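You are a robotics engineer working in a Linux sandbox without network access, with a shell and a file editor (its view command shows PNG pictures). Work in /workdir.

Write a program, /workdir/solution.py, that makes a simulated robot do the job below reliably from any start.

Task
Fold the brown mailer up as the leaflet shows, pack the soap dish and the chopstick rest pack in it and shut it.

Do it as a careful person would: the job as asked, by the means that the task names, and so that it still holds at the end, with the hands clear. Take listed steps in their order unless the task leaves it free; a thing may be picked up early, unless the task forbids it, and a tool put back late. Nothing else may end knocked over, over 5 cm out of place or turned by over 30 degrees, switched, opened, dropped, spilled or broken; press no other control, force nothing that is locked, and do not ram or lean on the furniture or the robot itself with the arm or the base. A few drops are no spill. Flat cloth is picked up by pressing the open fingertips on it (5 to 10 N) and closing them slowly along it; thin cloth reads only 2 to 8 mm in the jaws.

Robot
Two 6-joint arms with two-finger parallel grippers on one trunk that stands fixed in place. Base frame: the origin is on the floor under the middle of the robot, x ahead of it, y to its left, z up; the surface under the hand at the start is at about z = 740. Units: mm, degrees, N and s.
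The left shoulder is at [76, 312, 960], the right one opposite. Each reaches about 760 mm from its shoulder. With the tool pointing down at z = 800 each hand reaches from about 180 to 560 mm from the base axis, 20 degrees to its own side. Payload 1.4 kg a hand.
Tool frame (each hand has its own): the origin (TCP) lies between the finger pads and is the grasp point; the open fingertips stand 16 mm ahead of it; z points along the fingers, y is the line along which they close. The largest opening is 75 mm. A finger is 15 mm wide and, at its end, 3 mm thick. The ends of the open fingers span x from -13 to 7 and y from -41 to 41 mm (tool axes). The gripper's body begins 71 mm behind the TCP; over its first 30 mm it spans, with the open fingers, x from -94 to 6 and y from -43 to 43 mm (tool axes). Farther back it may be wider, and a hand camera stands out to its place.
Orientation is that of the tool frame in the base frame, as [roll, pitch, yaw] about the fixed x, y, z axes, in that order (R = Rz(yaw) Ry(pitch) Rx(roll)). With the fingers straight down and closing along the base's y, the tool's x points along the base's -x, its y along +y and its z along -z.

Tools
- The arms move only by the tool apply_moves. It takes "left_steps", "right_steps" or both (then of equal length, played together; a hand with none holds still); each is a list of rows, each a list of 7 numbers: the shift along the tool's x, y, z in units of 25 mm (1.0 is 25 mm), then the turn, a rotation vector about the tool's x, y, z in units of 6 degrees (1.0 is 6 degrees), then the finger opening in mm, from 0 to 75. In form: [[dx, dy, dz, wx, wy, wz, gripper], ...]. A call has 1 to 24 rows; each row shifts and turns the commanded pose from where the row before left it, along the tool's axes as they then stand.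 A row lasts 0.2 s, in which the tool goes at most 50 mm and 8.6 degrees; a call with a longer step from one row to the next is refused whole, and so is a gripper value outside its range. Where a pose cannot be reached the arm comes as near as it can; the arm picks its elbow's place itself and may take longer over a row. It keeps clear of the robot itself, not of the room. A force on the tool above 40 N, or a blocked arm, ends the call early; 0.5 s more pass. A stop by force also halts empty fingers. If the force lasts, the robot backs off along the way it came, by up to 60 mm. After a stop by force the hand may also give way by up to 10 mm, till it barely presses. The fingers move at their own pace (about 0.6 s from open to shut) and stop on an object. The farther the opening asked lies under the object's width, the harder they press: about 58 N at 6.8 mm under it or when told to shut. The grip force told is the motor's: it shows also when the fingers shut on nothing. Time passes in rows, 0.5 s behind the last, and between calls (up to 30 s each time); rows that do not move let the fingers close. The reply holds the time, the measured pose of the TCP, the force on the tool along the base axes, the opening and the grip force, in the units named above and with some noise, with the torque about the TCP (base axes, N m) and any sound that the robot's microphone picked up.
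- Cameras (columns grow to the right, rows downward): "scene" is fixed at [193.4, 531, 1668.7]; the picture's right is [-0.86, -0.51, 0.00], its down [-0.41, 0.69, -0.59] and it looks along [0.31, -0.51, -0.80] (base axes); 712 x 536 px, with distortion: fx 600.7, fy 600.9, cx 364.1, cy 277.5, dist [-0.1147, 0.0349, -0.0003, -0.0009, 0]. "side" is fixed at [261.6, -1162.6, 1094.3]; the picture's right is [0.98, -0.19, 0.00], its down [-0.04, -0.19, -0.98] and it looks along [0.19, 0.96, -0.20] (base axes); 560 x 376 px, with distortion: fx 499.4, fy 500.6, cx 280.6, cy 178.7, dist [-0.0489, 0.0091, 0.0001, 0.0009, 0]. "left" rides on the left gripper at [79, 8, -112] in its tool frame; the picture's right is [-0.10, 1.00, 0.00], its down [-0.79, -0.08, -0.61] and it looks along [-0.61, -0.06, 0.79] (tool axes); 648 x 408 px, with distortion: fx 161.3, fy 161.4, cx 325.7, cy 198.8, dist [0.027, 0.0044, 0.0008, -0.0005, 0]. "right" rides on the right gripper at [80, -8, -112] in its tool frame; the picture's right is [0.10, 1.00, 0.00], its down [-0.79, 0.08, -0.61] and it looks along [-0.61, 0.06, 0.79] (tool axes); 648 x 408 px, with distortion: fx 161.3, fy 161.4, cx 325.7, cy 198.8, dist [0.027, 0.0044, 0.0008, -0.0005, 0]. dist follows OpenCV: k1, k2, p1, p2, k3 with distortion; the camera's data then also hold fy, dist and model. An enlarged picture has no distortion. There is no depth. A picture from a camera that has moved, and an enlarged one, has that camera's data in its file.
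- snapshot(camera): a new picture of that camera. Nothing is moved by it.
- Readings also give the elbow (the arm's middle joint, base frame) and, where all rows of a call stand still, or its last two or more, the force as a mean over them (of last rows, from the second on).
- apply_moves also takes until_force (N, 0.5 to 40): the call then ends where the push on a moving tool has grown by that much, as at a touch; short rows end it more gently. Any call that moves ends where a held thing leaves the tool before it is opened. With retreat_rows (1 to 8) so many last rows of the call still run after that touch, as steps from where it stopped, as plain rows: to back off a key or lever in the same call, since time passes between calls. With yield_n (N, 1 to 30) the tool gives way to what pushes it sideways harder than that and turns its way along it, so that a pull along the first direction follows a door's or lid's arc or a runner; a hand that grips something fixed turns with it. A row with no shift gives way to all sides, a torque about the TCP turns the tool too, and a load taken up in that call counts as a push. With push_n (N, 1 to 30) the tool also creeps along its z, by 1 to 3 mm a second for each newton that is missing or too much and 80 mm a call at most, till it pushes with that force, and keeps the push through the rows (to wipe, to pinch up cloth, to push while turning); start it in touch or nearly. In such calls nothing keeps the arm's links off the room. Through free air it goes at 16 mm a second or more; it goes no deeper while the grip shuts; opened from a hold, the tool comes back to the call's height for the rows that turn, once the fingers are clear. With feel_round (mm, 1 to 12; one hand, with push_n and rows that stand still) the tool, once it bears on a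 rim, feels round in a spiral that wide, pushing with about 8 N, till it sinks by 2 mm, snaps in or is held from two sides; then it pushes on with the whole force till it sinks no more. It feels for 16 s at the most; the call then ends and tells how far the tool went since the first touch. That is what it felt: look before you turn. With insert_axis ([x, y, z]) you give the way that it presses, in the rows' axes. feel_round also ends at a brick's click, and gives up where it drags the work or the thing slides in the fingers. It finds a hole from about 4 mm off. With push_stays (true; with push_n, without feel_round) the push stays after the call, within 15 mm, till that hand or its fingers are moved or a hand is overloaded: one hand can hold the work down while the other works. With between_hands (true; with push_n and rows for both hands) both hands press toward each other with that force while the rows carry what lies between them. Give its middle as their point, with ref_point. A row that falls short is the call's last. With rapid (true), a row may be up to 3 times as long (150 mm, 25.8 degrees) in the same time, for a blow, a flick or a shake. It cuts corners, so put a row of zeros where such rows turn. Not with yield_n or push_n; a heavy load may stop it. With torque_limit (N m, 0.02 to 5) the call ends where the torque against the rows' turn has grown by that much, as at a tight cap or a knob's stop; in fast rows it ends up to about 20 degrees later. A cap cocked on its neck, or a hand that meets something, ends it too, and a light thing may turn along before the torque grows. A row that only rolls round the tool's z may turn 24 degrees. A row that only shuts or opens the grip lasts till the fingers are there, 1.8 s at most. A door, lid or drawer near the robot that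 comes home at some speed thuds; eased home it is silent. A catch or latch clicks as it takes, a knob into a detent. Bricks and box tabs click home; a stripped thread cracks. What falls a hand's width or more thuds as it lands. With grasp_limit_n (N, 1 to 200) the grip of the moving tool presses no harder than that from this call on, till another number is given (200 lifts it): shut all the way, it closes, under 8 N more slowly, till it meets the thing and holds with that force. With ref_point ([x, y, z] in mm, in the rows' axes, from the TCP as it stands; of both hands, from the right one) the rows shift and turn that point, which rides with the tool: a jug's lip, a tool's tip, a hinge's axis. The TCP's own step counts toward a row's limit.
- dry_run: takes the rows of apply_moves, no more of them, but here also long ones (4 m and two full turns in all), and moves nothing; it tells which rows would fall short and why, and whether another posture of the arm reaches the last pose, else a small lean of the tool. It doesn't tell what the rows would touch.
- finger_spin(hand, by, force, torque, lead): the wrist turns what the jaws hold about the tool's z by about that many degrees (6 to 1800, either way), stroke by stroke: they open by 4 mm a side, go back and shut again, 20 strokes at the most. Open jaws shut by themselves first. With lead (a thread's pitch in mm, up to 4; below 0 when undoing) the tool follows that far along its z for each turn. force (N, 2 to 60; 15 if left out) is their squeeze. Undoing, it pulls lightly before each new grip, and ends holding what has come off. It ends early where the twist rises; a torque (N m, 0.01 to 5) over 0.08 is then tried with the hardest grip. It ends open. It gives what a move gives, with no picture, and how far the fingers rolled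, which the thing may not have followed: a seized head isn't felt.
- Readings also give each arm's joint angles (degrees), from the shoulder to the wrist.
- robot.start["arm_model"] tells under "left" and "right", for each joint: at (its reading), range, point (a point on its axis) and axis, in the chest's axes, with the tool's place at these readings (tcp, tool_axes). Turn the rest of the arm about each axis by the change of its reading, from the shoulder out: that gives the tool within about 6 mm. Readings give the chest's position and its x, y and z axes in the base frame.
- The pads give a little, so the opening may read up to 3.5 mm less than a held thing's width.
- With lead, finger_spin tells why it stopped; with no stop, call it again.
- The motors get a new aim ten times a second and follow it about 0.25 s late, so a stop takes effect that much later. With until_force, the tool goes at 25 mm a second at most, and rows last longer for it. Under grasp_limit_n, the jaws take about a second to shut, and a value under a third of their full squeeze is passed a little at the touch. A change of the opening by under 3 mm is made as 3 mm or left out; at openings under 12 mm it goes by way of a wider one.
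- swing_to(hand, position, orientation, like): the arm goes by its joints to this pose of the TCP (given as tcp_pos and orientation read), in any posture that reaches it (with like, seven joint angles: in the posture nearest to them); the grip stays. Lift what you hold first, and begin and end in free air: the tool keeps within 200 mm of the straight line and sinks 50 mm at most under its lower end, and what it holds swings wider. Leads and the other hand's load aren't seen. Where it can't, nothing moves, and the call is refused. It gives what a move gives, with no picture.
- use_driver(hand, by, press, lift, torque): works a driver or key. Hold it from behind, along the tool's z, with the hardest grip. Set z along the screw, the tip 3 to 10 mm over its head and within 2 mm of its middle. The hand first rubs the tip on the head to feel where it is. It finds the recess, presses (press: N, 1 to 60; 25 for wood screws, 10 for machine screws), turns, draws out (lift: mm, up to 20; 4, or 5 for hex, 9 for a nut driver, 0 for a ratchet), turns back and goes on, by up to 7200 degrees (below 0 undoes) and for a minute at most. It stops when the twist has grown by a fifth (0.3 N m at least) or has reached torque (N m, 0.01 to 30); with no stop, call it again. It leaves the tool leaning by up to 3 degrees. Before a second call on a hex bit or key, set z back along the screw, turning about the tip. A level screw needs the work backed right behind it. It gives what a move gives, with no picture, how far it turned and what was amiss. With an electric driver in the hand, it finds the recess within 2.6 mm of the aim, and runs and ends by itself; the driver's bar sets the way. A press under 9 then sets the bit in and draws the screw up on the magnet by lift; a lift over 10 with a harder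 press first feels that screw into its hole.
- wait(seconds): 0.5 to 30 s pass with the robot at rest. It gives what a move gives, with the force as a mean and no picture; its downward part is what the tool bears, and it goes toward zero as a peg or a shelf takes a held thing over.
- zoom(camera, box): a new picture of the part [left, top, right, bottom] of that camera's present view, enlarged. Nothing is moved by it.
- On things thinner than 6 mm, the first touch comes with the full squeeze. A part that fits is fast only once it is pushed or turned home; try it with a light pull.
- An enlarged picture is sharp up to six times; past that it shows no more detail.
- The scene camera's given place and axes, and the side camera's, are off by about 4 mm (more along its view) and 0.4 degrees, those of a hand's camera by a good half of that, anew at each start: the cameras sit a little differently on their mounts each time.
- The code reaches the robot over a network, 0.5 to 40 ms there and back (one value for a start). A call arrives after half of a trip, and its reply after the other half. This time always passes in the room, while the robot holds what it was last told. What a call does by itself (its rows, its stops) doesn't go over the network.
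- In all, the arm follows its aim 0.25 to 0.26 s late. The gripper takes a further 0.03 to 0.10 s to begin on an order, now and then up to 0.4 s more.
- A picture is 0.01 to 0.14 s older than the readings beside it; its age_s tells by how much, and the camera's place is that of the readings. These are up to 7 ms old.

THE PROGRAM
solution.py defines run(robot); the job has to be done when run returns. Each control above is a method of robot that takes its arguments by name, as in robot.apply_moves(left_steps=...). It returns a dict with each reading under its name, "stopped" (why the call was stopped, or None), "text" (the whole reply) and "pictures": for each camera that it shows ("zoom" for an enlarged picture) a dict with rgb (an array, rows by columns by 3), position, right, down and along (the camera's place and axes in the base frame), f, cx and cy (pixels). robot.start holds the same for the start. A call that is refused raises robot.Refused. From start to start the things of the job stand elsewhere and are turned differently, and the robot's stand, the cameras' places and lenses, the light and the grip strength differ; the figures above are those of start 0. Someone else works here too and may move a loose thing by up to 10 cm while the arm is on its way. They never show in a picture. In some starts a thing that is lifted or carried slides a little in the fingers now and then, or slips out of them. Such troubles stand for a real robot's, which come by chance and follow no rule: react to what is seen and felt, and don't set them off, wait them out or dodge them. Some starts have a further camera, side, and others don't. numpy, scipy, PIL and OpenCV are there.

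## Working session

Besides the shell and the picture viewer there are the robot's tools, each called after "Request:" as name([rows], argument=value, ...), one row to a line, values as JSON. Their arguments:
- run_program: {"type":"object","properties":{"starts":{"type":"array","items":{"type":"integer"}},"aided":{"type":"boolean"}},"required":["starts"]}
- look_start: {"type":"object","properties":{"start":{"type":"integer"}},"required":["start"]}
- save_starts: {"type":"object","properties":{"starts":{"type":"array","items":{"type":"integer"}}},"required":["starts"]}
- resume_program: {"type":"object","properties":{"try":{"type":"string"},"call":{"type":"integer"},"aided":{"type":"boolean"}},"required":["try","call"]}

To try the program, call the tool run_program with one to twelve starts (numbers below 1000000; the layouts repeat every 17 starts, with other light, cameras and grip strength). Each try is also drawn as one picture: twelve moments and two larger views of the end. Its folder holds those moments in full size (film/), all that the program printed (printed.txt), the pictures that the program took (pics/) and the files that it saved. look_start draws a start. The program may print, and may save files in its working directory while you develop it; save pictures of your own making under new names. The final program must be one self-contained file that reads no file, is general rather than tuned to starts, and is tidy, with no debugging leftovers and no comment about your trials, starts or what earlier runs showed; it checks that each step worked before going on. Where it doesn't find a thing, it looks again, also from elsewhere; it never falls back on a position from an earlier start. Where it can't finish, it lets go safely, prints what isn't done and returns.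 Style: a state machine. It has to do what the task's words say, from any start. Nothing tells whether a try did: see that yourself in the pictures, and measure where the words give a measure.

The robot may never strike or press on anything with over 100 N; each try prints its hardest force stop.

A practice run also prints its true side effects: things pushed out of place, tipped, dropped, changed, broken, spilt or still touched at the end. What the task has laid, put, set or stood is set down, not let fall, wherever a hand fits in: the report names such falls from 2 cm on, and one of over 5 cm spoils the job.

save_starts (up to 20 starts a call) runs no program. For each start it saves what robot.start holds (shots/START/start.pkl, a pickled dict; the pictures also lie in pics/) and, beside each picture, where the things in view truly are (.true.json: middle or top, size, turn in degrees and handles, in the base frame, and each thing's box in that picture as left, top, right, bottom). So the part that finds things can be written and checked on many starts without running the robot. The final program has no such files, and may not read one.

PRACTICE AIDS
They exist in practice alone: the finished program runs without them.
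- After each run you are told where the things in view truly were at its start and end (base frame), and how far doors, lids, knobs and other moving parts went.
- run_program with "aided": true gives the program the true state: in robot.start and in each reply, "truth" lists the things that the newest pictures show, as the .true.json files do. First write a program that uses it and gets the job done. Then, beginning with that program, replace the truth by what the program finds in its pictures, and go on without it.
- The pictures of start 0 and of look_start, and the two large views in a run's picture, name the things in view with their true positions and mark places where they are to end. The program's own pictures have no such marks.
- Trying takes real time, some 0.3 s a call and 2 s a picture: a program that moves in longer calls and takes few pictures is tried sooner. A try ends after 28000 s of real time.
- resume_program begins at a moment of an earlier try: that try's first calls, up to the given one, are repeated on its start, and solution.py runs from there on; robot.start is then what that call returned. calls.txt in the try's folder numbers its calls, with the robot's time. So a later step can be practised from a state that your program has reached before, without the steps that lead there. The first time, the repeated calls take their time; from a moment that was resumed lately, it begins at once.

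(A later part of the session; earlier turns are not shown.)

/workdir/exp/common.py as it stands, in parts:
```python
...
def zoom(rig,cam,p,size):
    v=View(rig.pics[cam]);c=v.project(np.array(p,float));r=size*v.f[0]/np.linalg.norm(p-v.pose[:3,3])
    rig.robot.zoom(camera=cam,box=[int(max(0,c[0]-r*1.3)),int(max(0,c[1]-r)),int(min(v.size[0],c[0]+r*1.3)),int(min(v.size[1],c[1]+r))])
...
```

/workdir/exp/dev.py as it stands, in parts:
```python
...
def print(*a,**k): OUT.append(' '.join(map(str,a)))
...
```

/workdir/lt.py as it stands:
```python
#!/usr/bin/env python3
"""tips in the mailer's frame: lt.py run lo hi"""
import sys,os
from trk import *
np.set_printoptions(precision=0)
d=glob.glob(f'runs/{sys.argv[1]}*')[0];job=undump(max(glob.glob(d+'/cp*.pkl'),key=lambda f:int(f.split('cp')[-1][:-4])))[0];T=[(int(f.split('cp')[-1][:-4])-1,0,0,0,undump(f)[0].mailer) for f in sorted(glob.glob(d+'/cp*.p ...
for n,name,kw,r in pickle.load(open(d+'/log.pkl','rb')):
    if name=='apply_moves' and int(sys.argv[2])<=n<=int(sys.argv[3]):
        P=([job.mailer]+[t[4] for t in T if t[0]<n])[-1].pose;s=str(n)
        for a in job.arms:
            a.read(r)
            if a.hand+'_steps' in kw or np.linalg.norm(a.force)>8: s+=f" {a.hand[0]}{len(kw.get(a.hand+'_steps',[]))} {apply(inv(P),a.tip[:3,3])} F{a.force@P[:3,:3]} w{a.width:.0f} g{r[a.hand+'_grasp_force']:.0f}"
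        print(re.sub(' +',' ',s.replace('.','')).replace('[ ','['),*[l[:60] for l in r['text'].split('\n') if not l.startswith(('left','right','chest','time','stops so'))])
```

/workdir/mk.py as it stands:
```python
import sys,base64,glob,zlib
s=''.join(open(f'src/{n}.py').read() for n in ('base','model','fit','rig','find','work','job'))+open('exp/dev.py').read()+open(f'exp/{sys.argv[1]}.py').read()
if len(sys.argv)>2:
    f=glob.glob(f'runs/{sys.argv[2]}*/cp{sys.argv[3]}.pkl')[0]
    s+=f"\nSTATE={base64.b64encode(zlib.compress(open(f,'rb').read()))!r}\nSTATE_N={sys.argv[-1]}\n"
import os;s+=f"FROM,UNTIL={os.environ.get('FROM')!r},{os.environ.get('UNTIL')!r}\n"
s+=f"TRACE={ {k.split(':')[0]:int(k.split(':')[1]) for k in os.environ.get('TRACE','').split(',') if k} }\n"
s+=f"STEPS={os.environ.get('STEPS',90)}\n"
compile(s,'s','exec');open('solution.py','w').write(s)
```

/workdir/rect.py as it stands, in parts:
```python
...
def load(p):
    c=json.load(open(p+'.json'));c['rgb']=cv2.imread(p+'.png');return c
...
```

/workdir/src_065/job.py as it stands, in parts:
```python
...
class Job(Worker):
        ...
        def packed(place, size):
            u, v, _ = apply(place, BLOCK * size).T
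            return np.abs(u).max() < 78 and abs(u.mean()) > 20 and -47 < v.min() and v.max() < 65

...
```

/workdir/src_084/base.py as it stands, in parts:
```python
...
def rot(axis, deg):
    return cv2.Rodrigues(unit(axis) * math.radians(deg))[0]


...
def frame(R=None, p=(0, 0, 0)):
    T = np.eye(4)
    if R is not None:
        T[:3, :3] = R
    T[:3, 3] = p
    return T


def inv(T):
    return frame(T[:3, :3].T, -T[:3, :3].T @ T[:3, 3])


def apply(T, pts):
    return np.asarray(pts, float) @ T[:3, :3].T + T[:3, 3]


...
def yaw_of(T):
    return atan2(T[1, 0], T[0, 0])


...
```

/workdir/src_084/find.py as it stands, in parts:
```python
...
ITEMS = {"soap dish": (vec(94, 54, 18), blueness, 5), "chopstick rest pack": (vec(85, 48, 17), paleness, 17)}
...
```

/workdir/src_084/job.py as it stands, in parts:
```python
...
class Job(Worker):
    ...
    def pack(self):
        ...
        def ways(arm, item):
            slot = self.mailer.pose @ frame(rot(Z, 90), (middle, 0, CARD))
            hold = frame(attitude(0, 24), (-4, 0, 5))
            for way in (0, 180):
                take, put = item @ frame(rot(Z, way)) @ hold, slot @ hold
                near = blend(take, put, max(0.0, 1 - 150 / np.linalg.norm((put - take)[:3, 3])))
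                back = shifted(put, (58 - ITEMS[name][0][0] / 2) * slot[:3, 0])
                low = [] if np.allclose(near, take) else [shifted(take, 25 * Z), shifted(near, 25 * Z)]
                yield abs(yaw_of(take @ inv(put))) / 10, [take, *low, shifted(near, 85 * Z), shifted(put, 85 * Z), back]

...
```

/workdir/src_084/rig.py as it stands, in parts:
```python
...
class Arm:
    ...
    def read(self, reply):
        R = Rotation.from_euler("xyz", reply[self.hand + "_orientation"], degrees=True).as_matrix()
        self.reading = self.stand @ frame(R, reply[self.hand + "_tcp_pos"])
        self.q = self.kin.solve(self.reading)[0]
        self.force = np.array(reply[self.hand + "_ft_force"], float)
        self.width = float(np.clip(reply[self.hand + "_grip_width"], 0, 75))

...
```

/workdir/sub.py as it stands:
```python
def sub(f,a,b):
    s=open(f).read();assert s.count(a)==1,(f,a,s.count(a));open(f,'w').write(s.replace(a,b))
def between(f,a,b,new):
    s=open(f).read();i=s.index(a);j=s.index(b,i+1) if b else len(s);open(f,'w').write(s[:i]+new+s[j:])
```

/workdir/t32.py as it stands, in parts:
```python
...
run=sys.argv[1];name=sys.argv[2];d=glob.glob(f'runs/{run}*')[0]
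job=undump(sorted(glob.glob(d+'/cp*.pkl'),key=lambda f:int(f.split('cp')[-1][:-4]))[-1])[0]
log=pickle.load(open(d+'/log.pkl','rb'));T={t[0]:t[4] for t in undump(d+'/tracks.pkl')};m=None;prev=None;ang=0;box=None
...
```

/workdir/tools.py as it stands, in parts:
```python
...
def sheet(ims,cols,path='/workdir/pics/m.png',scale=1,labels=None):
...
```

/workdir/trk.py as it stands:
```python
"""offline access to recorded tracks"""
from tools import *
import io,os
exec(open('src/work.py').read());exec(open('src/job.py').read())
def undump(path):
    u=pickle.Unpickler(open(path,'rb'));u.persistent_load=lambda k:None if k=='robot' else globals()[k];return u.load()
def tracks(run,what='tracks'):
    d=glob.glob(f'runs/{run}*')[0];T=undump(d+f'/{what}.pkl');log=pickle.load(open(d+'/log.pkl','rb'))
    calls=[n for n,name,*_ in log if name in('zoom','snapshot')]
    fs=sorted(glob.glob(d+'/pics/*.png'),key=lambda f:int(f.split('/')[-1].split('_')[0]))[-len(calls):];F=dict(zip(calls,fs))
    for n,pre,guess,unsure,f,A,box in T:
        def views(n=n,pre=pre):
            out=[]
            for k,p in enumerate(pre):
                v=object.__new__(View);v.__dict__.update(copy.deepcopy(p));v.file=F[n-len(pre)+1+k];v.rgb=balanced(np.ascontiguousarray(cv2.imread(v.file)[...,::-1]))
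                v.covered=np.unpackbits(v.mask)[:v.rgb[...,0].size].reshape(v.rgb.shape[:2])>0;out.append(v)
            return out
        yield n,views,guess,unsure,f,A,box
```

Request:
run_program(starts=[23,21,19,22,25,27])

```text
start 23: the program ran to its end; ended at 831 s after 663 calls; force stops 0; side effects: none; picture: runs/085_start23/film.png
truly, at the start (base frame, mm): brown mailer middle [457.0, 9.0, 741.0], turned -79.0 degrees; soap dish middle [542.0, 333.0, 749.0], turned 177.0 degrees; brown mailer inside top [461.0, 10.0, 743.0], turned -79.0 degrees; chopstick rest pack middle [400.0, -314.0, 748.0], turned 81.0 degrees; brown mailer right front ear middle [395.0, -125.0, 741.0], turned to -0.0 degrees (shut 90.0, open 0.0); brown mailer right wall top middle [487.0, -150.0, 741.0], turned to 0.0 degrees (shut 90.0, open 0.0); brown mailer right inner wall middle [493.0, -182.0, 741.0], turned to 0.0 degrees (shut 90.0, open 0.0); brown mailer right outer wall middle [481.0, -117.0, 741.0], turned to -0.0 degrees (shut 90.0, open 0.0); brown mailer front wall middle [371.0, -7.0, 741.0], turned to 0.0 degrees (shut 90.0, open 0.0); brown mailer right back ear middle [564.0, -93.0, 741.0], turned to 0.0 degrees (shut 90.0, open 0.0); brown mailer back wall middle [543.0, 26.0, 741.0], turned to -0.0 degrees (shut 90.0, open 0.0); brown mailer left front ear middle [350.0, 111.0, 741.0], turned to -0.0 degrees (shut 90.0, open 0.0); brown mailer right lid wing middle [648.0, -65.0, 741.0], turned to 0.0 degrees (shut 90.0, open 0.0); brown mailer left outer wall middle [433.0, 135.0, 741.0], turned to -0.0 degrees (shut 90.0, open 0.0); brown mailer left inner wall middle [420.0, 200.0, 741.0], turned to 0.0 degrees (shut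 90.0, open 0.0); brown mailer lid middle [627.0, 42.0, 741.0], turned to -0.0 degrees (shut 90.0, open 0.0)
truly, at the end (base frame, mm): brown mailer middle [395.0, -6.0, 741.0], turned -88.0 degrees; soap dish middle [396.0, 29.0, 752.0], turned -179.0 degrees; brown mailer inside top [399.0, -6.0, 743.0], turned -88.0 degrees; chopstick rest pack middle [403.0, -39.0, 751.0], turned 2.0 degrees; brown mailer right wall top middle [398.0, -101.0, 802.0], turned to 88.3 degrees (shut 90.0, open 0.0); brown mailer right front ear middle [366.0, -102.0, 770.0], turned to 89.5 degrees (shut 90.0, open 0.0); brown mailer left wall top middle [392.0, 89.0, 801.0], turned to 92.7 degrees (shut 90.0, open 0.0); brown mailer right outer wall middle [398.0, -105.0, 772.0], turned to 89.5 degrees (shut 90.0, open 0.0); brown mailer left front ear middle [360.0, 88.0, 770.0], turned to 89.6 degrees (shut 90.0, open 0.0); brown mailer right inner wall middle [398.0, -97.0, 772.0], turned to 91.0 degrees (shut 90.0, open 0.0); brown mailer left outer wall middle [392.0, 92.0, 772.0], turned to 89.6 degrees (shut 90.0, open 0.0); brown mailer right lid wing middle [398.0, -91.0, 777.0], turned to 94.8 degrees (shut 90.0, open 0.0); brown mailer left inner wall middle [392.0, 85.0, 772.0], turned to 86.6 degrees (shut 90.0, open 0.0); brown mailer right back ear middle [430.0, -100.0, 770.0], turned to 89.5 degrees (shut 90.0, open 0.0); brown mailer left lid wing middle [393.0, 78.0, 777.0], turned to 96.4 degrees (shut 90.0, open 0.0); brown mailer left back ear middle [424.0, 90.0, 770.0], turned to 89.5 degrees (shut 90.0, open 0.0)
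truly, parts that move: brown mailer right front ear turns from 90 (shut) to 0 (open) degrees: -0 at the start, -27.8 to 172 on the way, 89.5 at the end; brown mailer right wall top turns from 90 (shut) to 0 (open) degrees: 0 at the start, -0.4 to 98 on the way, 88.3 at the end; brown mailer right inner wall turns from 90 (shut) to 0 (open) degrees: 0 at the start, 0 to 111 on the way, 91 at the end; brown mailer right outer wall turns from 90 (shut) to 0 (open) degrees: -0 at the start, -0.1 to 90.6 on the way, 89.5 at the end; brown mailer front wall turns from 90 (shut) to 0 (open) degrees: 0 at the start, 0 to 148 on the way, 89.3 at the end; brown mailer right back ear turns from 90 (shut) to 0 (open) degrees: 0 at the start, -60.8 to 160.6 on the way, 89.5 at the end; brown mailer back wall turns from 90 (shut) to 0 (open) degrees: -0 at the start, -0 to 157.1 on the way, 91.1 at the end; brown mailer left front ear turns from 90 (shut) to 0 (open) degrees: -0 at the start, -27.8 to 170.6 on the way, 89.6 at the end
real 1227 ==None 663

start 21: the program ran to its end; ended at 877 s after 717 calls; force stops 0; side effects: none; picture: runs/085_start21/film.png
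truly, at the start (base frame, mm): brown mailer middle [433.0, 59.0, 741.0], turned 116.0 degrees; soap dish middle [397.0, 378.0, 749.0], turned -150.0 degrees; brown mailer inside top [430.0, 57.0, 743.0], turned 116.0 degrees; chopstick rest pack middle [367.0, -222.0, 748.0], turned -32.0 degrees; brown mailer left lid wing middle [325.0, -116.0, 741.0], turned to 0.0 degrees (shut 90.0, open 0.0); brown mailer lid middle [278.0, -18.0, 741.0], turned to -0.0 degrees (shut 90.0, open 0.0); brown mailer left back ear middle [409.0, -87.0, 741.0], turned to 0.0 degrees (shut 90.0, open 0.0); brown mailer tuck flap middle [204.0, -54.0, 741.0], turned to -0.0 degrees (shut 90.0, open 0.0); brown mailer back wall middle [355.0, 20.0, 741.0], turned to -0.0 degrees (shut 90.0, open 0.0); brown mailer right inner wall middle [348.0, 234.0, 741.0], turned to 0.0 degrees (shut 90.0, open 0.0); brown mailer right wall top middle [362.0, 204.0, 741.0], turned to 0.0 degrees (shut 90.0, open 0.0); brown mailer right outer wall middle [377.0, 174.0, 741.0], turned to -0.0 degrees (shut 90.0, open 0.0); brown mailer right back ear middle [303.0, 129.0, 741.0], turned to 0.0 degrees (shut 90.0, open 0.0); brown mailer left outer wall middle [490.0, -56.0, 741.0], turned to -0.0 degrees (shut 90.0, open 0.0); brown mailer right front ear middle [458.0, 205.0, 741.0], turned to -0.0 degrees (shut 90.0, open 0.0); brown mailer left wall top middle [505.0, -86.0, 741.0], turned to 0.0 degrees (shut 90.0, open 0.0)
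truly, at the end (base frame, mm): brown mailer middle [394.0, -3.0, 741.0], turned -89.0 degrees; soap dish middle [398.0, 31.0, 752.0], turned -180.0 degrees; brown mailer inside top [398.0, -2.0, 743.0], turned -89.0 degrees; chopstick rest pack middle [407.0, -36.0, 751.0], turned 1.0 degrees; brown mailer left wall top middle [391.0, 93.0, 801.0], turned to 92.8 degrees (shut 90.0, open 0.0); brown mailer right wall top middle [396.0, -98.0, 801.0], turned to 92.6 degrees (shut 90.0, open 0.0); brown mailer left front ear middle [359.0, 91.0, 770.0], turned to 89.9 degrees (shut 90.0, open 0.0); brown mailer right front ear middle [364.0, -99.0, 770.0], turned to 89.5 degrees (shut 90.0, open 0.0); brown mailer left outer wall middle [391.0, 96.0, 772.0], turned to 89.6 degrees (shut 90.0, open 0.0); brown mailer right outer wall middle [396.0, -101.0, 772.0], turned to 89.6 degrees (shut 90.0, open 0.0); brown mailer left inner wall middle [391.0, 89.0, 772.0], turned to 86.5 degrees (shut 90.0, open 0.0); brown mailer right inner wall middle [396.0, -94.0, 772.0], turned to 86.7 degrees (shut 90.0, open 0.0); brown mailer left lid wing middle [392.0, 82.0, 777.0], turned to 96.3 degrees (shut 90.0, open 0.0); brown mailer right lid wing middle [396.0, -87.0, 777.0], turned to 95.5 degrees (shut 90.0, open 0.0); brown mailer left back ear middle [423.0, 93.0, 770.0], turned to 90.0 degrees (shut 90.0, open 0.0); brown mailer right back ear middle [428.0, -97.0, 770.0], turned to 89.5 degrees (shut 90.0, open 0.0)
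truly, parts that move: brown mailer left lid wing turns from 90 (shut) to 0 (open) degrees: 0 at the start, 0 to 172 on the way, 96.3 at the end; brown mailer lid turns from 90 (shut) to 0 (open) degrees: -0 at the start, -44.6 to 91.3 on the way, 91.3 at the end; brown mailer left back ear turns from 90 (shut) to 0 (open) degrees: 0 at the start, -59 to 167.2 on the way, 90 at the end; brown mailer tuck flap turns from 90 (shut) to 0 (open) degrees: -0 at the start, -0 to 111.1 on the way, 88.3 at the end; brown mailer back wall turns from 90 (shut) to 0 (open) degrees: -0 at the start, -0 to 156.4 on the way, 91 at the end; brown mailer right inner wall turns from 90 (shut) to 0 (open) degrees: 0 at the start, 0 to 110 on the way, 86.7 at the end; brown mailer right wall top turns from 90 (shut) to 0 (open) degrees: 0 at the start, -0.2 to 97.7 on the way, 92.6 at the end; brown mailer right outer wall turns from 90 (shut) to 0 (open) degrees: -0 at the start, -0.1 to 90.6 on the way, 89.6 at the end
real 1298 ==None 717

start 19: the program ran to its end; ended at 796 s after 632 calls; force stops 0; side effects: none; picture: runs/085_start19/film.png
truly, at the start (base frame, mm): brown mailer middle [379.0, 149.0, 741.0], turned 112.0 degrees; soap dish middle [340.0, 439.0, 749.0], turned 82.0 degrees; brown mailer inside top [376.0, 147.0, 743.0], turned 112.0 degrees; chopstick rest pack middle [334.0, -142.0, 748.0], turned -159.0 degrees; brown mailer left lid wing middle [258.0, -17.0, 741.0], turned to 0.0 degrees (shut 90.0, open 0.0); brown mailer left back ear middle [344.0, 5.0, 741.0], turned to 0.0 degrees (shut 90.0, open 0.0); brown mailer lid middle [218.0, 85.0, 741.0], turned to -0.0 degrees (shut 90.0, open 0.0); brown mailer back wall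 middle [298.0, 116.0, 741.0], turned to -0.0 degrees (shut 90.0, open 0.0); brown mailer tuck flap middle [142.0, 54.0, 741.0], turned to -0.0 degrees (shut 90.0, open 0.0); brown mailer left outer wall middle [427.0, 29.0, 741.0], turned to -0.0 degrees (shut 90.0, open 0.0); brown mailer left wall top middle [439.0, -2.0, 741.0], turned to 0.0 degrees (shut 90.0, open 0.0); brown mailer left inner wall middle [451.0, -32.0, 741.0], turned to 0.0 degrees (shut 90.0, open 0.0); brown mailer right wall top middle [319.0, 299.0, 741.0], turned to 0.0 degrees (shut 90.0, open 0.0); brown mailer right outer wall middle [332.0, 268.0, 741.0], turned to -0.0 degrees (shut 90.0, open 0.0); brown mailer right inner wall middle [307.0, 330.0, 741.0], turned to 0.0 degrees (shut 90.0, open 0.0); brown mailer right back ear middle [255.0, 229.0, 741.0], turned to 0.0 degrees (shut 90.0, open 0.0)
truly, at the end (base frame, mm): brown mailer middle [406.0, 2.0, 741.0], turned -94.0 degrees; soap dish middle [410.0, 34.0, 752.0], turned -4.0 degrees; brown mailer inside top [410.0, 1.0, 743.0], turned -94.0 degrees; chopstick rest pack middle [412.0, -37.0, 751.0], turned 177.0 degrees; brown mailer left wall top middle [413.0, 97.0, 801.0], turned to 92.8 degrees (shut 90.0, open 0.0); brown mailer right wall top middle [399.0, -93.0, 801.0], turned to 92.6 degrees (shut 90.0, open 0.0); brown mailer left front ear middle [380.0, 99.0, 771.0], turned to 89.6 degrees (shut 90.0, open 0.0); brown mailer right front ear middle [367.0, -91.0, 771.0], turned to 89.6 degrees (shut 90.0, open 0.0); brown mailer right outer wall middle [399.0, -97.0, 772.0], turned to 89.6 degrees (shut 90.0, open 0.0); brown mailer left outer wall middle [413.0, 100.0, 772.0], turned to 89.6 degrees (shut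 90.0, open 0.0); brown mailer left inner wall middle [412.0, 93.0, 772.0], turned to 86.5 degrees (shut 90.0, open 0.0); brown mailer right inner wall middle [400.0, -90.0, 772.0], turned to 86.7 degrees (shut 90.0, open 0.0); brown mailer left lid wing middle [412.0, 86.0, 777.0], turned to 96.0 degrees (shut 90.0, open 0.0); brown mailer right lid wing middle [400.0, -83.0, 777.0], turned to 95.7 degrees (shut 90.0, open 0.0); brown mailer right back ear middle [431.0, -95.0, 770.0], turned to 89.5 degrees (shut 90.0, open 0.0); brown mailer left back ear middle [444.0, 94.0, 770.0], turned to 89.5 degrees (shut 90.0, open 0.0)
truly, parts that move: brown mailer left lid wing turns from 90 (shut) to 0 (open) degrees: 0 at the start, -0.1 to 172 on the way, 96 at the end; brown mailer left back ear turns from 90 (shut) to 0 (open) degrees: 0 at the start, -62.5 to 164 on the way, 89.5 at the end; brown mailer lid turns from 90 (shut) to 0 (open) degrees: -0 at the start, -50.3 to 91.1 on the way, 91.1 at the end; brown mailer back wall turns from 90 (shut) to 0 (open) degrees: -0 at the start, -0 to 157.5 on the way, 91.2 at the end; brown mailer tuck flap turns from 90 (shut) to 0 (open) degrees: -0 at the start, -0 to 113.9 on the way, 88.5 at the end; brown mailer left outer wall turns from 90 (shut) to 0 (open) degrees: -0 at the start, -0.1 to 90.6 on the way, 89.6 at the end; brown mailer left wall top turns from 90 (shut) to 0 (open) degrees: 0 at the start, 0 to 99 on the way, 92.8 at the end; brown mailer left inner wall turns from 90 (shut) to 0 (open) degrees: 0 at the start, 0 to 110.5 on the way, 86.5 at the end
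real 1198 ==None 632

start 22: the program ran to its end; ended at 840 s after 646 calls; force stops 0; side effects: none; picture: runs/085_start22/film.png
truly, at the start (base frame, mm): brown mailer middle [494.0, -21.0, 741.0], turned 60.0 degrees; soap dish middle [577.0, 251.0, 749.0], turned 60.0 degrees; brown mailer inside top [490.0, -19.0, 743.0], turned 60.0 degrees; chopstick rest pack middle [547.0, -497.0, 748.0], turned 67.0 degrees; brown mailer right lid wing middle [397.0, 160.0, 741.0], turned to 0.0 degrees (shut 90.0, open 0.0); brown mailer tuck flap middle [272.0, 105.0, 741.0], turned to -0.0 degrees (shut 90.0, open 0.0); brown mailer left inner wall middle [397.0, -190.0, 741.0], turned to 0.0 degrees (shut 90.0, open 0.0); brown mailer right back ear middle [479.0, 126.0, 741.0], turned to 0.0 degrees (shut 90.0, open 0.0); brown mailer lid middle [343.0, 65.0, 741.0], turned to -0.0 degrees (shut 90.0, open 0.0)
truly, at the end (base frame, mm): brown mailer middle [405.0, 0.0, 741.0], turned -90.0 degrees; soap dish middle [410.0, 37.0, 752.0], turned 178.0 degrees; brown mailer inside top [409.0, 0.0, 743.0], turned -90.0 degrees; chopstick rest pack middle [416.0, -29.0, 751.0], turned 176.0 degrees; brown mailer right wall top middle [404.0, -95.0, 801.0], turned to 92.7 degrees (shut 90.0, open 0.0); brown mailer left wall top middle [406.0, 96.0, 801.0], turned to 93.2 degrees (shut 90.0, open 0.0); brown mailer left front ear middle [373.0, 96.0, 771.0], turned to 89.9 degrees (shut 90.0, open 0.0); brown mailer right front ear middle [372.0, -94.0, 771.0], turned to 89.5 degrees (shut 90.0, open 0.0); brown mailer right outer wall middle [404.0, -98.0, 772.0], turned to 89.6 degrees (shut 90.0, open 0.0); brown mailer left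 outer wall middle [406.0, 99.0, 772.0], turned to 89.6 degrees (shut 90.0, open 0.0); brown mailer right inner wall middle [404.0, -91.0, 772.0], turned to 86.6 degrees (shut 90.0, open 0.0); brown mailer left inner wall middle [406.0, 92.0, 772.0], turned to 86.1 degrees (shut 90.0, open 0.0); brown mailer right lid wing middle [405.0, -84.0, 777.0], turned to 96.2 degrees (shut 90.0, open 0.0); brown mailer left lid wing middle [406.0, 85.0, 777.0], turned to 96.1 degrees (shut 90.0, open 0.0); brown mailer right back ear middle [436.0, -95.0, 770.0], turned to 89.5 degrees (shut 90.0, open 0.0); brown mailer left back ear middle [437.0, 95.0, 770.0], turned to 90.0 degrees (shut 90.0, open 0.0)
truly, parts that move: brown mailer right lid wing turns from 90 (shut) to 0 (open) degrees: 0 at the start, -1.4 to 172 on the way, 96.2 at the end; brown mailer tuck flap turns from 90 (shut) to 0 (open) degrees: -0 at the start, -0 to 110.8 on the way, 88.5 at the end; brown mailer left inner wall turns from 90 (shut) to 0 (open) degrees: 0 at the start, 0 to 107.3 on the way, 86.1 at the end; brown mailer right back ear turns from 90 (shut) to 0 (open) degrees: 0 at the start, -60.1 to 162.6 on the way, 89.5 at the end; brown mailer lid turns from 90 (shut) to 0 (open) degrees: -0 at the start, -48.6 to 91.1 on the way, 91.1 at the end; brown mailer left wall top turns from 90 (shut) to 0 (open) degrees: 0 at the start, 0 to 98.1 on the way, 93.2 at the end; brown mailer left outer wall turns from 90 (shut) to 0 (open) degrees: -0 at the start, -0.1 to 90.6 on the way, 89.6 at the end; brown mailer left front ear turns from 90 (shut) to 0 (open) degrees: -0 at the start, -29.8 to 170.8 on the way, 89.9 at the end
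real 1217 ==None 646

start 25: the program ran to its end; ended at 815 s after 650 calls; force stops 0; side effects: none; picture: runs/085_start25/film.png
truly, at the start (base frame, mm): brown mailer middle [362.0, -159.0, 741.0], turned -83.0 degrees; soap dish middle [475.0, 207.0, 749.0], turned -90.0 degrees; brown mailer inside top [366.0, -158.0, 743.0], turned -83.0 degrees; chopstick rest pack middle [274.0, -426.0, 748.0], turned 16.0 degrees; brown mailer right front ear middle [291.0, -289.0, 741.0], turned to -0.0 degrees (shut 90.0, open 0.0); brown mailer right outer wall middle [378.0, -286.0, 741.0], turned to -0.0 degrees (shut 90.0, open 0.0); brown mailer right wall top middle [382.0, -319.0, 741.0], turned to 0.0 degrees (shut 90.0, open 0.0); brown mailer front wall middle [276.0, -169.0, 741.0], turned to 0.0 degrees (shut 90.0, open 0.0); brown mailer right inner wall middle [386.0, -352.0, 741.0], turned to 0.0 degrees (shut 90.0, open 0.0); brown mailer right back ear middle [462.0, -268.0, 741.0], turned to 0.0 degrees (shut 90.0, open 0.0); brown mailer back wall middle [449.0, -148.0, 741.0], turned to -0.0 degrees (shut 90.0, open 0.0); brown mailer left front ear middle [262.0, -50.0, 741.0], turned to -0.0 degrees (shut 90.0, open 0.0); brown mailer left outer wall middle [347.0, -31.0, 741.0], turned to -0.0 degrees (shut 90.0, open 0.0); brown mailer right lid wing middle [548.0, -246.0, 741.0], turned to 0.0 degrees (shut 90.0, open 0.0); brown mailer left inner wall middle [338.0, 34.0, 741.0], turned to 0.0 degrees (shut 90.0, open 0.0); brown mailer left wall top middle [342.0, 2.0, 741.0], turned to 0.0 degrees (shut 90.0, open 0.0)
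truly, at the end (base frame, mm): brown mailer middle [392.0, 1.0, 741.0], turned -89.0 degrees; soap dish middle [393.0, 35.0, 752.0], turned 0.0 degrees; brown mailer inside top [396.0, 1.0, 743.0], turned -89.0 degrees; chopstick rest pack middle [405.0, -32.0, 751.0], turned 3.0 degrees; brown mailer left wall top middle [391.0, 96.0, 801.0], turned to 92.8 degrees (shut 90.0, open 0.0); brown mailer right wall top middle [394.0, -94.0, 801.0], turned to 92.0 degrees (shut 90.0, open 0.0); brown mailer left front ear middle [358.0, 95.0, 771.0], turned to 90.0 degrees (shut 90.0, open 0.0); brown mailer right front ear middle [362.0, -95.0, 771.0], turned to 89.6 degrees (shut 90.0, open 0.0); brown mailer left outer wall middle [390.0, 99.0, 772.0], turned to 89.6 degrees (shut 90.0, open 0.0); brown mailer right outer wall middle [394.0, -98.0, 772.0], turned to 89.5 degrees (shut 90.0, open 0.0); brown mailer left inner wall middle [391.0, 92.0, 772.0], turned to 86.5 degrees (shut 90.0, open 0.0); brown mailer right inner wall middle [394.0, -91.0, 772.0], turned to 87.3 degrees (shut 90.0, open 0.0); brown mailer left lid wing middle [391.0, 86.0, 777.0], turned to 95.8 degrees (shut 90.0, open 0.0); brown mailer right lid wing middle [394.0, -84.0, 777.0], turned to 96.3 degrees (shut 90.0, open 0.0); brown mailer left back ear middle [422.0, 96.0, 770.0], turned to 90.0 degrees (shut 90.0, open 0.0); brown mailer right back ear middle [425.0, -94.0, 770.0], turned to 89.5 degrees (shut 90.0, open 0.0)
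truly, parts that move: brown mailer right front ear turns from 90 (shut) to 0 (open) degrees: -0 at the start, -31.2 to 172 on the way, 89.6 at the end; brown mailer right outer wall turns from 90 (shut) to 0 (open) degrees: -0 at the start, -0.1 to 90.6 on the way, 89.5 at the end; brown mailer right wall top turns from 90 (shut) to 0 (open) degrees: 0 at the start, -0.2 to 98.2 on the way, 92 at the end; brown mailer front wall turns from 90 (shut) to 0 (open) degrees: 0 at the start, 0 to 149.3 on the way, 89.2 at the end; brown mailer right inner wall turns from 90 (shut) to 0 (open) degrees: 0 at the start, 0 to 111.2 on the way, 87.3 at the end; brown mailer right back ear turns from 90 (shut) to 0 (open) degrees: 0 at the start, -60.7 to 159.1 on the way, 89.5 at the end; brown mailer back wall turns from 90 (shut) to 0 (open) degrees: -0 at the start, -0 to 157 on the way, 91.2 at the end; brown mailer left front ear turns from 90 (shut) to 0 (open) degrees: -0 at the start, -31.2 to 170.5 on the way, 90 at the end
real 1191 ==None 650

start 27: the program ran to its end; ended at 832 s after 669 calls; force stops 0; side effects: none; picture: runs/085_start27/film.png
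truly, at the start (base frame, mm): brown mailer middle [461.0, -67.0, 741.0], turned -70.0 degrees; soap dish middle [615.0, 306.0, 749.0], turned 15.0 degrees; brown mailer inside top [465.0, -66.0, 743.0], turned -70.0 degrees; chopstick rest pack middle [368.0, -409.0, 748.0], turned -168.0 degrees; brown mailer front wall middle [380.0, -98.0, 741.0], turned to 0.0 degrees (shut 90.0, open 0.0); brown mailer right front ear middle [423.0, -210.0, 741.0], turned to -0.0 degrees (shut 90.0, open 0.0); brown mailer left front ear middle [339.0, 16.0, 741.0], turned to -0.0 degrees (shut 90.0, open 0.0); brown mailer right outer wall middle [506.0, -187.0, 741.0], turned to -0.0 degrees (shut 90.0, open 0.0); brown mailer right wall top middle [518.0, -219.0, 741.0], turned to 0.0 degrees (shut 90.0, open 0.0); brown mailer right inner wall middle [529.0, -249.0, 741.0], turned to 0.0 degrees (shut 90.0, open 0.0); brown mailer left outer wall middle [416.0, 53.0, 741.0], turned to -0.0 degrees (shut 90.0, open 0.0); brown mailer left wall top middle [405.0, 85.0, 741.0], turned to 0.0 degrees (shut 90.0, open 0.0); brown mailer back wall middle [543.0, -36.0, 741.0], turned to -0.0 degrees (shut 90.0, open 0.0); brown mailer right back ear middle [584.0, -150.0, 741.0], turned to 0.0 degrees (shut 90.0, open 0.0); brown mailer left inner wall middle [393.0, 115.0, 741.0], turned to 0.0 degrees (shut 90.0, open 0.0); brown mailer left back ear middle [500.0, 76.0, 741.0], turned to 0.0 degrees (shut 90.0, open 0.0)
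truly, at the end (base frame, mm): brown mailer middle [388.0, 3.0, 741.0], turned -88.0 degrees; soap dish middle [382.0, 34.0, 752.0], turned 2.0 degrees; brown mailer inside top [392.0, 3.0, 743.0], turned -88.0 degrees; chopstick rest pack middle [400.0, -32.0, 751.0], turned -178.0 degrees; brown mailer left wall top middle [385.0, 98.0, 801.0], turned to 92.8 degrees (shut 90.0, open 0.0); brown mailer right wall top middle [391.0, -93.0, 801.0], turned to 92.6 degrees (shut 90.0, open 0.0); brown mailer left front ear middle [353.0, 97.0, 770.0], turned to 89.5 degrees (shut 90.0, open 0.0); brown mailer left outer wall middle [385.0, 101.0, 772.0], turned to 89.5 degrees (shut 90.0, open 0.0); brown mailer right front ear middle [358.0, -93.0, 770.0], turned to 89.5 degrees (shut 90.0, open 0.0); brown mailer right outer wall middle [391.0, -96.0, 772.0], turned to 89.6 degrees (shut 90.0, open 0.0); brown mailer left inner wall middle [386.0, 94.0, 772.0], turned to 86.5 degrees (shut 90.0, open 0.0); brown mailer left lid wing middle [386.0, 87.0, 777.0], turned to 95.9 degrees (shut 90.0, open 0.0); brown mailer right inner wall middle [390.0, -89.0, 772.0], turned to 86.7 degrees (shut 90.0, open 0.0); brown mailer left back ear middle [417.0, 99.0, 770.0], turned to 89.5 degrees (shut 90.0, open 0.0); brown mailer right lid wing middle [391.0, -82.0, 777.0], turned to 94.7 degrees (shut 90.0, open 0.0); brown mailer right back ear middle [422.0, -92.0, 770.0], turned to 89.5 degrees (shut 90.0, open 0.0)
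truly, parts that move: brown mailer front wall turns from 90 (shut) to 0 (open) degrees: 0 at the start, 0 to 149.9 on the way, 89.4 at the end; brown mailer right front ear turns from 90 (shut) to 0 (open) degrees: -0 at the start, -34.7 to 172 on the way, 89.5 at the end; brown mailer left front ear turns from 90 (shut) to 0 (open) degrees: -0 at the start, -34.7 to 170.1 on the way, 89.5 at the end; brown mailer right outer wall turns from 90 (shut) to 0 (open) degrees: -0 at the start, -0 to 90.7 on the way, 89.6 at the end; brown mailer right wall top turns from 90 (shut) to 0 (open) degrees: 0 at the start, -0.4 to 97.9 on the way, 92.6 at the end; brown mailer right inner wall turns from 90 (shut) to 0 (open) degrees: 0 at the start, 0 to 110.4 on the way, 86.7 at the end; brown mailer left outer wall turns from 90 (shut) to 0 (open) degrees: -0 at the start, -0.1 to 90.6 on the way, 89.5 at the end; brown mailer left wall top turns from 90 (shut) to 0 (open) degrees: 0 at the start, -0.3 to 98.2 on the way, 92.8 at the end
real 1225 ==None 669
```

```bash
cd /workdir && ./q
```

```text
## 085_start19 END None 632 lid=91 topR=None topL=None

## 085_start21 END None 717 lid=91 topR=None topL=None

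## 085_start22 END None 646 lid=92 topR=None topL=None
<pack 497> [500] soap None .27/.00 .21/.00 | [571] soap None .33/.42 .20/.00
## 085_start23 END None 663 lid=92 topR=None topL=None

## 085_start25 END None 650 lid=90 topR=None topL=None

## 085_start27 END None 669 lid=91 topR=None topL=None
<pack 517> [520] soap None .24/.00 .20/.00
```

View /workdir/runs/085_start27/film.png

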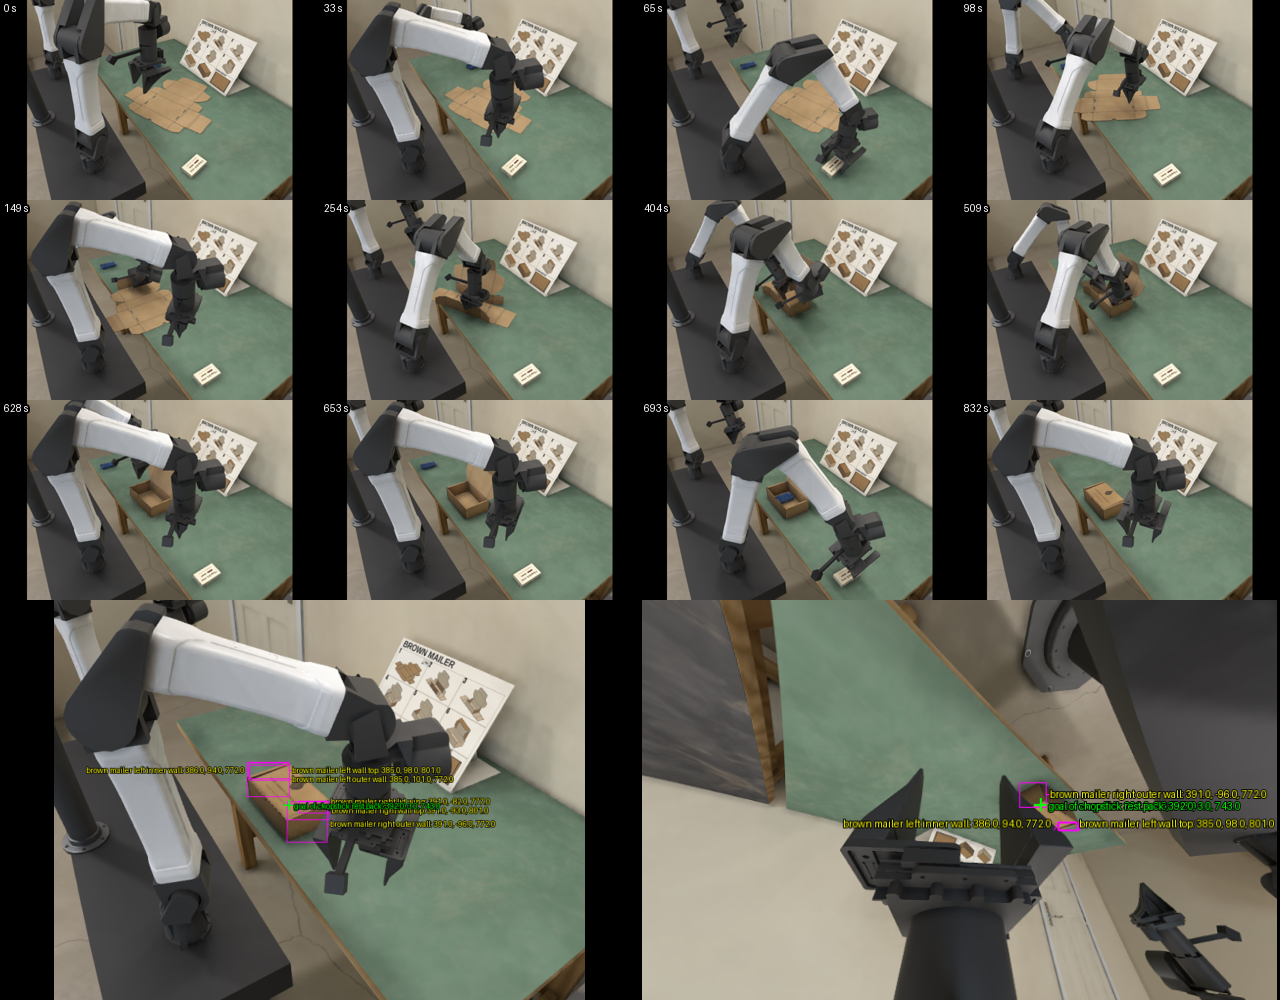

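```bash
cd /workdir; ./o 085_start27 517 700 130; ls runs/085_start27/film; python3 t21.py 2>&1 | tail -3; cat t21.py
```

```text
[517] q.82.83 [402. 1.] -90 front=89
==pack 517
[520] soap None .24/.00 .20/.00
==place_box 594
==fold_wings 594
[610] q.88.83 [396. 4.] -89 wingR=96 lid=-25 tuck=35
[627] q.86.82 [390. 2.] -89 wingL=96 lid=-26 tuck=33
==fold_tuck 627
[640] q.82.67 [388. 2.] -89 lid=4 tuck=55
==shut_lid 640
[656] q.76.68.67.63.57 [388. 1.] -89 lid=52 tuck=112
[664] q.86.73.60.63.59 [388. 2.] -89 lid=92 tuck=85
==fold_tuck 664
==shut_lid 664
==press_lid 664
[669] q.80.67.64.63.81 [388. 1.] -89 lid=91 tuck=85
==None 669
00_0s.png
01_33s.png
02_65s.png
03_98s.png
04_149s.png
05_254s.png
06_404s.png
07_509s.png
08_628s.png
09_653s.png
10_693s.png
11_832s.png
from trk import *
import re
for run in sys.argv[1:]:
    d=glob.glob(f'runs/{run}*')[0];lo=int(re.search(r'==pack (\d+)',open(d+'/out.txt').read())[1]);last={};o=[]
    for n,pre,m,(name,edge),P,t,_ in undump(d+'/finds.pkl'):
        if n<lo or not t: continue
        f=lambda T:np.r_[(inv(m.pose)@T)[:2,3],(yaw_of(inv(m.pose)@T))%180].round().astype(int)
        a=f(frame(rot(Z,t['yaw']),t['centre']));e=None if P is None else f(P)-a
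        moved=name not in last or np.abs(a-last[name]).max()>2;last[name]=a
        if moved or e is None or np.abs(e).max()>3: o.append(f'{n}{name[0]}'+(str(a) if moved else '')+(' X' if e is None else f' e{e}' if np.abs(e).max()>2 else ''))
    print(run,re.sub(r'\[ ','[',re.sub(' +',' ',' | '.join(o))))
```

```bash
cd /workdir && cat > ends.py <<'E'
#!/usr/bin/env python3
"""ends.py run: the last fixed-camera close-up of each try"""
import sys,glob,cv2
from tools import sheet
ims=[];L=[]
for k in sys.argv[1:]:
  for d in sorted(glob.glob(f'runs/{k}*')):
    fs=sorted(glob.glob(d+'/pics/*zoom.png'),key=lambda f:int(f.split('/')[-1].split('_')[0]))
    if fs: ims.append(cv2.resize(cv2.imread(fs[-1])[...,::-1],(280,200),interpolation=cv2.INTER_AREA));L.append(d.split('start')[1])
sheet(ims,3 if len(ims)<=6 else 4,labels=L)
E
chmod +x ends.py; ./ends.py 085; python3 - <<'E'
from trk import *
for d in sorted(glob.glob('runs/085*')):
    job=undump(max(glob.glob(d+'/cp*.pkl'),key=lambda f:int(f.split('cp')[-1][:-4])))[0]
    print(d[9:],{k[:4]:(*T[:2,3].round().astype(int).tolist(),round(yaw_of(T))) for k,T in job.packed.items()},re.sub(r'==(\w+) \d+',r'\1',' '.join(l for l in open(d+'/out.txt').read().split('\n') if l.startswith(('==rec','TROUBLE','   !')) and 'click' not in l))[:200],sum(l.startswith('[') and ('tuck=' in l or 'front=' in l) for l in open(d+'/out.txt').read().split('==lift_edges')[1].split('==')[0].split('\n')))
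E
```

```text
start19 {'soap': (-28, 10, 90), 'chop': (38, 10, -90)}  3
start21 {'soap': (-31, 10, 88), 'chop': (33, 13, 91)}  4
start22 {'chop': (30, 13, 88), 'soap': (-38, -1, 89)}  3
start23 {'chop': (32, 16, 89), 'soap': (-34, 9, 90)}  4
start25 {'chop': (33, 13, 92), 'soap': (-32, 4, 90)}  3
start27 {'soap': (-31, 3, 89), 'chop': (33, 12, 94)}  3
```

View /workdir/pics/m.png

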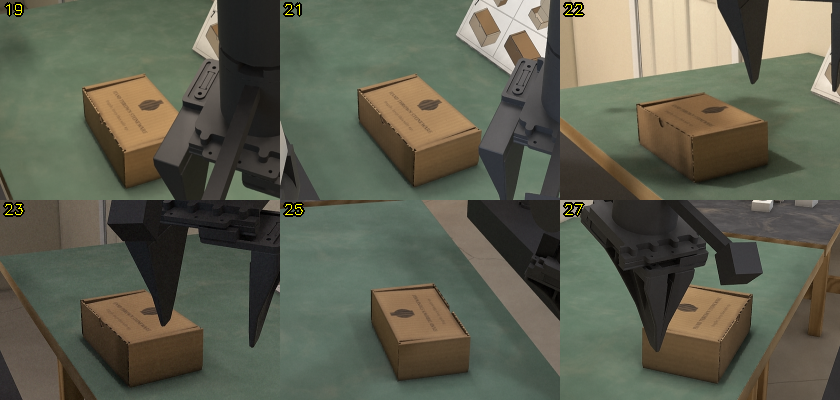

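```bash
cd /workdir && cat > t33.py <<'E'
from trk import *
for d in sorted(sum([glob.glob(f'runs/{k}*') for k in sys.argv[1:]],[])):
    o=open(d+'/out.txt').read();m=re.search(r'==pack (\d+)',o)
    if not m: continue
    last={};s=[]
    for n,nm,kw,r in pickle.load(open(d+'/log.pkl','rb')):
        T={t['name']:t for t in r.get('truth') or []}
        if n<int(m[1]) or 'brown mailer' not in T: continue
        B=frame(rot(Z,T['brown mailer']['yaw']),T['brown mailer']['centre'])
        for k in ITEMS:
            if k in T:
                p=apply(inv(B),np.array(T[k]['centre']))[:2]
                if abs(p[0])<90 and (k not in last or np.abs(p-last[k]).max()>2): last[k]=p;s.append(f'{n}{k[0]}({p[0]:.0f},{p[1]:.0f})')
        if 'b' not in last or np.abs(B[:2,3]-last['b']).max()>2: last['b']=B[:2,3];s.append(f'{n}b{B[0,3]:.0f}')
    print(d[5:],*s)
E
python3 t33.py 078 073; grep -o '==pack [0-9]*' runs/085_start27/out.txt; ./lt.py 085_start27 528 548 | cut -c1-70
```

```text
073_start1 515b402 544c(34,-1) 548c(34,10) 580s(-33,-4) 584s(-33,6) 600s(-34,3) 600c(31,13) 600b413 604b405 617b408 621b403 634b407 635b404 657c(33,13)
073_start10 567b411 593c(32,-2) 596c(33,11) 625s(-33,-10) 626s(-30,-7) 629s(-32,4) 645s(-32,-1) 645b421 647b414 660c(33,8) 660b418 663b413 676b416 677b413 678b410
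073_start3 574b400 598s(-87,-12) 599s(-34,-7) 600s(-31,-4) 602s(-31,6) 634c(39,1) 637c(37,2) 638c(39,13) 654s(-30,1) 654c(38,11) 654b412 658b404 671b409 674b401 687b405 688b402
073_start4 554b416 583c(32,1) 585c(30,3) 586c(32,11) 587b419 618s(-40,-8) 619s(-37,-5) 620s(-35,-3) 621s(-39,3) 636b405 647c(31,9) 647b417 650b412 663s(-38,-1) 663b418 667b413 680c(32,6) 680b421 681s(-37,-4) 682b414
073_start7 528b407 557c(34,2) 560c(35,11) 560b411 592s(-37,-4) 593s(-34,-3) 595s(-32,0) 596s(-39,6) 612s(-41,5) 612c(33,11) 612b419 615b415 628b419 632b416 645b419 646b416 647b413 663b410 689s(-38,4) 689c(36,10) 689b438 699b454
078_start11 512b419 537s(-33,-6) 541s(-34,4) 573c(33,1) 575c(32,3) 576c(32,12) 592b406 603s(-34,0) 603b418 607b413 620b417 624b412 637c(31,14) 637b415 638b412
078_start13 571b418 600c(31,-5) 604c(32,9) 636s(-36,-8) 637s(-35,-6) 638s(-33,-3) 640s(-35,5) 656b425 660b417 677b413 692b406
078_start16 615b408 644s(-33,-5) 645s(-31,-4) 646s(-33,-5) 648s(-33,6) 680c(34,1) 683c(32,12) 699s(-33,2) 699b419 703b409 716s(-31,0) 716b415 719b404 732b409 733b405
078_start7 503b420 527s(-36,-2) 529s(-33,-0) 530s(-35,8) 562c(29,-3) 566c(29,13) 582b412 593s(-34,3) 593c(29,10) 593b423 597b416 610s(-34,0) 610b421 612b416 625b419 626b415 627b411 643c(29,7)
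078_start9 537b407 585s(-53,-2) 586s(-35,-4) 588s(-33,-2) 590s(-33,7) 622c(34,-2) 626c(33,11) 642b413 646b404 659b408 663b398 676s(-32,4) 676b404 677b401 678c(36,11) 678b397
==pack 517
531 l11 [-460 -34 56] F[1 -1 1] w75 g0
539 l3 [-461 -33 26] F[-0 0 1] w75 g0
540 l1 [-461 -31 25] F[1 -1 1] w75 g0
541 l1 [-460 -31 25] F[-0 0 -1] w75 g0
542 l1 [-461 -29 27] F[-1 2 -2] w75 g0
543 l3 [-459 -32 8] F[1 -3 8] w75 g0
544 l6 [-463 -29 8] F[1 -1 6] w54 g10
545 l24 [-108 -11 87] F[-2 -2 -2] w54 g11
546 l4 [-35 -8 88] F[-3 -4 -2] w54 g10
547 l1 [-33 -5 91] F[-1 -1 -1] w54 g10
548 l1 [-34 -4 90] F[-2 -2 -2] w54 g10
```

```bash
cd /workdir && python3 - <<'E'
from sub import *
sub('src/job.py','(58 - ITEMS[name][0][0] / 2)','(65 - ITEMS[name][0][0] / 2)')
E
grep -h == runs/078_start7/out.txt | tail -10 | tr '\n' ' '; UNTIL=fold_tuck TRACE=hold_and_push:2 python3 mk.py all 078_start7 502
```

```text
==place_box 503 ==pack 503 ==place_box 575 ==fold_wings 586 ==fold_tuck 618 ==shut_lid 631 ==fold_tuck 660 ==shut_lid 660 ==press_lid 660 ==None 665 Traceback (most recent call last):
  File "/workdir/mk.py", line 4, in <module>
    f=glob.glob(f'runs/{sys.argv[2]}*/cp{sys.argv[3]}.pkl')[0]
      ~~~~~~~~~~~~~~~~~~~~~~~~~~~~~~~~~~~~~~~~~~~~~~~~~~~~~^^^
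IndexError: list index out of range
```

Request:
resume_program(try="078_start7", call=502, aided=true)

```text
start 7: the program ran to its end; ended at 629 s after 0 calls; force stops 0; side effects: none; picture: runs/086_start7/film.png
truly, at the start (base frame, mm): brown mailer middle [425.0, 58.0, 741.0], turned -51.0 degrees; soap dish middle [485.0, 368.0, 749.0], turned 174.0 degrees; brown mailer inside top [428.0, 60.0, 743.0], turned -51.0 degrees; chopstick rest pack middle [447.0, -270.0, 748.0], turned 27.0 degrees; brown mailer left outer wall middle [344.0, 157.0, 741.0], turned to -0.0 degrees (shut 90.0, open 0.0); brown mailer left wall top middle [323.0, 183.0, 741.0], turned to 0.0 degrees (shut 90.0, open 0.0); brown mailer left front ear middle [283.0, 97.0, 741.0], turned to -0.0 degrees (shut 90.0, open 0.0); brown mailer left inner wall middle [303.0, 209.0, 741.0], turned to 0.0 degrees (shut 90.0, open 0.0); brown mailer front wall middle [357.0, 3.0, 741.0], turned to 0.0 degrees (shut 90.0, open 0.0); brown mailer left back ear middle [417.0, 205.0, 741.0], turned to 0.0 degrees (shut 90.0, open 0.0); brown mailer right front ear middle [434.0, -90.0, 741.0], turned to -0.0 degrees (shut 90.0, open 0.0); brown mailer back wall middle [493.0, 113.0, 741.0], turned to -0.0 degrees (shut 90.0, open 0.0); brown mailer left lid wing middle [492.0, 252.0, 741.0], turned to 0.0 degrees (shut 90.0, open 0.0); brown mailer right outer wall middle [506.0, -42.0, 741.0], turned to -0.0 degrees (shut 90.0, open 0.0); brown mailer lid middle [560.0, 167.0, 741.0], turned to -0.0 degrees (shut 90.0, open 0.0); brown mailer right wall top middle [527.0, -68.0, 741.0], turned to 0.0 degrees (shut 90.0, open 0.0)
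truly, at the end (base frame, mm): brown mailer middle [420.0, 6.0, 741.0], turned -89.0 degrees; soap dish middle [379.0, 461.0, 749.0], turned -180.0 degrees; brown mailer inside top [424.0, 6.0, 743.0], turned -89.0 degrees; chopstick rest pack middle [382.0, -463.0, 748.0], turned -1.0 degrees; brown mailer left wall top middle [419.0, 102.0, 801.0], turned to 92.8 degrees (shut 90.0, open 0.0); brown mailer left inner wall middle [419.0, 98.0, 772.0], turned to 86.5 degrees (shut 90.0, open 0.0); brown mailer left outer wall middle [419.0, 105.0, 772.0], turned to 89.6 degrees (shut 90.0, open 0.0); brown mailer left front ear middle [387.0, 101.0, 770.0], turned to 90.0 degrees (shut 90.0, open 0.0); brown mailer left lid wing middle [497.0, 116.0, 855.0], turned to -0.0 degrees (shut 90.0, open 0.0); brown mailer left back ear middle [451.0, 102.0, 770.0], turned to 90.0 degrees (shut 90.0, open 0.0); brown mailer lid middle [498.0, 7.0, 854.0], turned to -20.0 degrees (shut 90.0, open 0.0); brown mailer front wall middle [362.0, 6.0, 771.0], turned to 89.4 degrees (shut 90.0, open 0.0); brown mailer back wall middle [478.0, 7.0, 772.0], turned to 89.5 degrees (shut 90.0, open 0.0); brown mailer tuck flap middle [517.0, 8.0, 933.0], turned to 21.5 degrees (shut 90.0, open 0.0); brown mailer right wall top middle [421.0, -89.0, 801.0], turned to 93.2 degrees (shut 90.0, open 0.0); brown mailer right inner wall middle [421.0, -85.0, 772.0], turned to 86.1 degrees (shut 90.0, open 0.0)
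truly, parts that move: brown mailer left outer wall turns from 90 (shut) to 0 (open) degrees: -0 at the start, -0.1 to 90.6 on the way, 89.6 at the end; brown mailer left wall top turns from 90 (shut) to 0 (open) degrees: 0 at the start, 0 to 98.1 on the way, 92.8 at the end; brown mailer left front ear turns from 90 (shut) to 0 (open) degrees: -0 at the start, -30.3 to 170.1 on the way, 90 at the end; brown mailer left inner wall turns from 90 (shut) to 0 (open) degrees: 0 at the start, 0 to 111.8 on the way, 86.5 at the end; brown mailer front wall turns from 90 (shut) to 0 (open) degrees: 0 at the start, 0 to 149 on the way, 89.4 at the end; brown mailer left back ear turns from 90 (shut) to 0 (open) degrees: 0 at the start, -57.8 to 161.3 on the way, 90 at the end; brown mailer right front ear turns from 90 (shut) to 0 (open) degrees: -0 at the start, -30.3 to 172 on the way, 89.5 at the end; brown mailer back wall turns from 90 (shut) to 0 (open) degrees: -0 at the start, -0 to 156.2 on the way, 89.5 at the end
real 0 EXC KeyError('right') [('__init__', 1383), ('__init__', 1083), ('__init__', 776), ('__init__', 665)]
```

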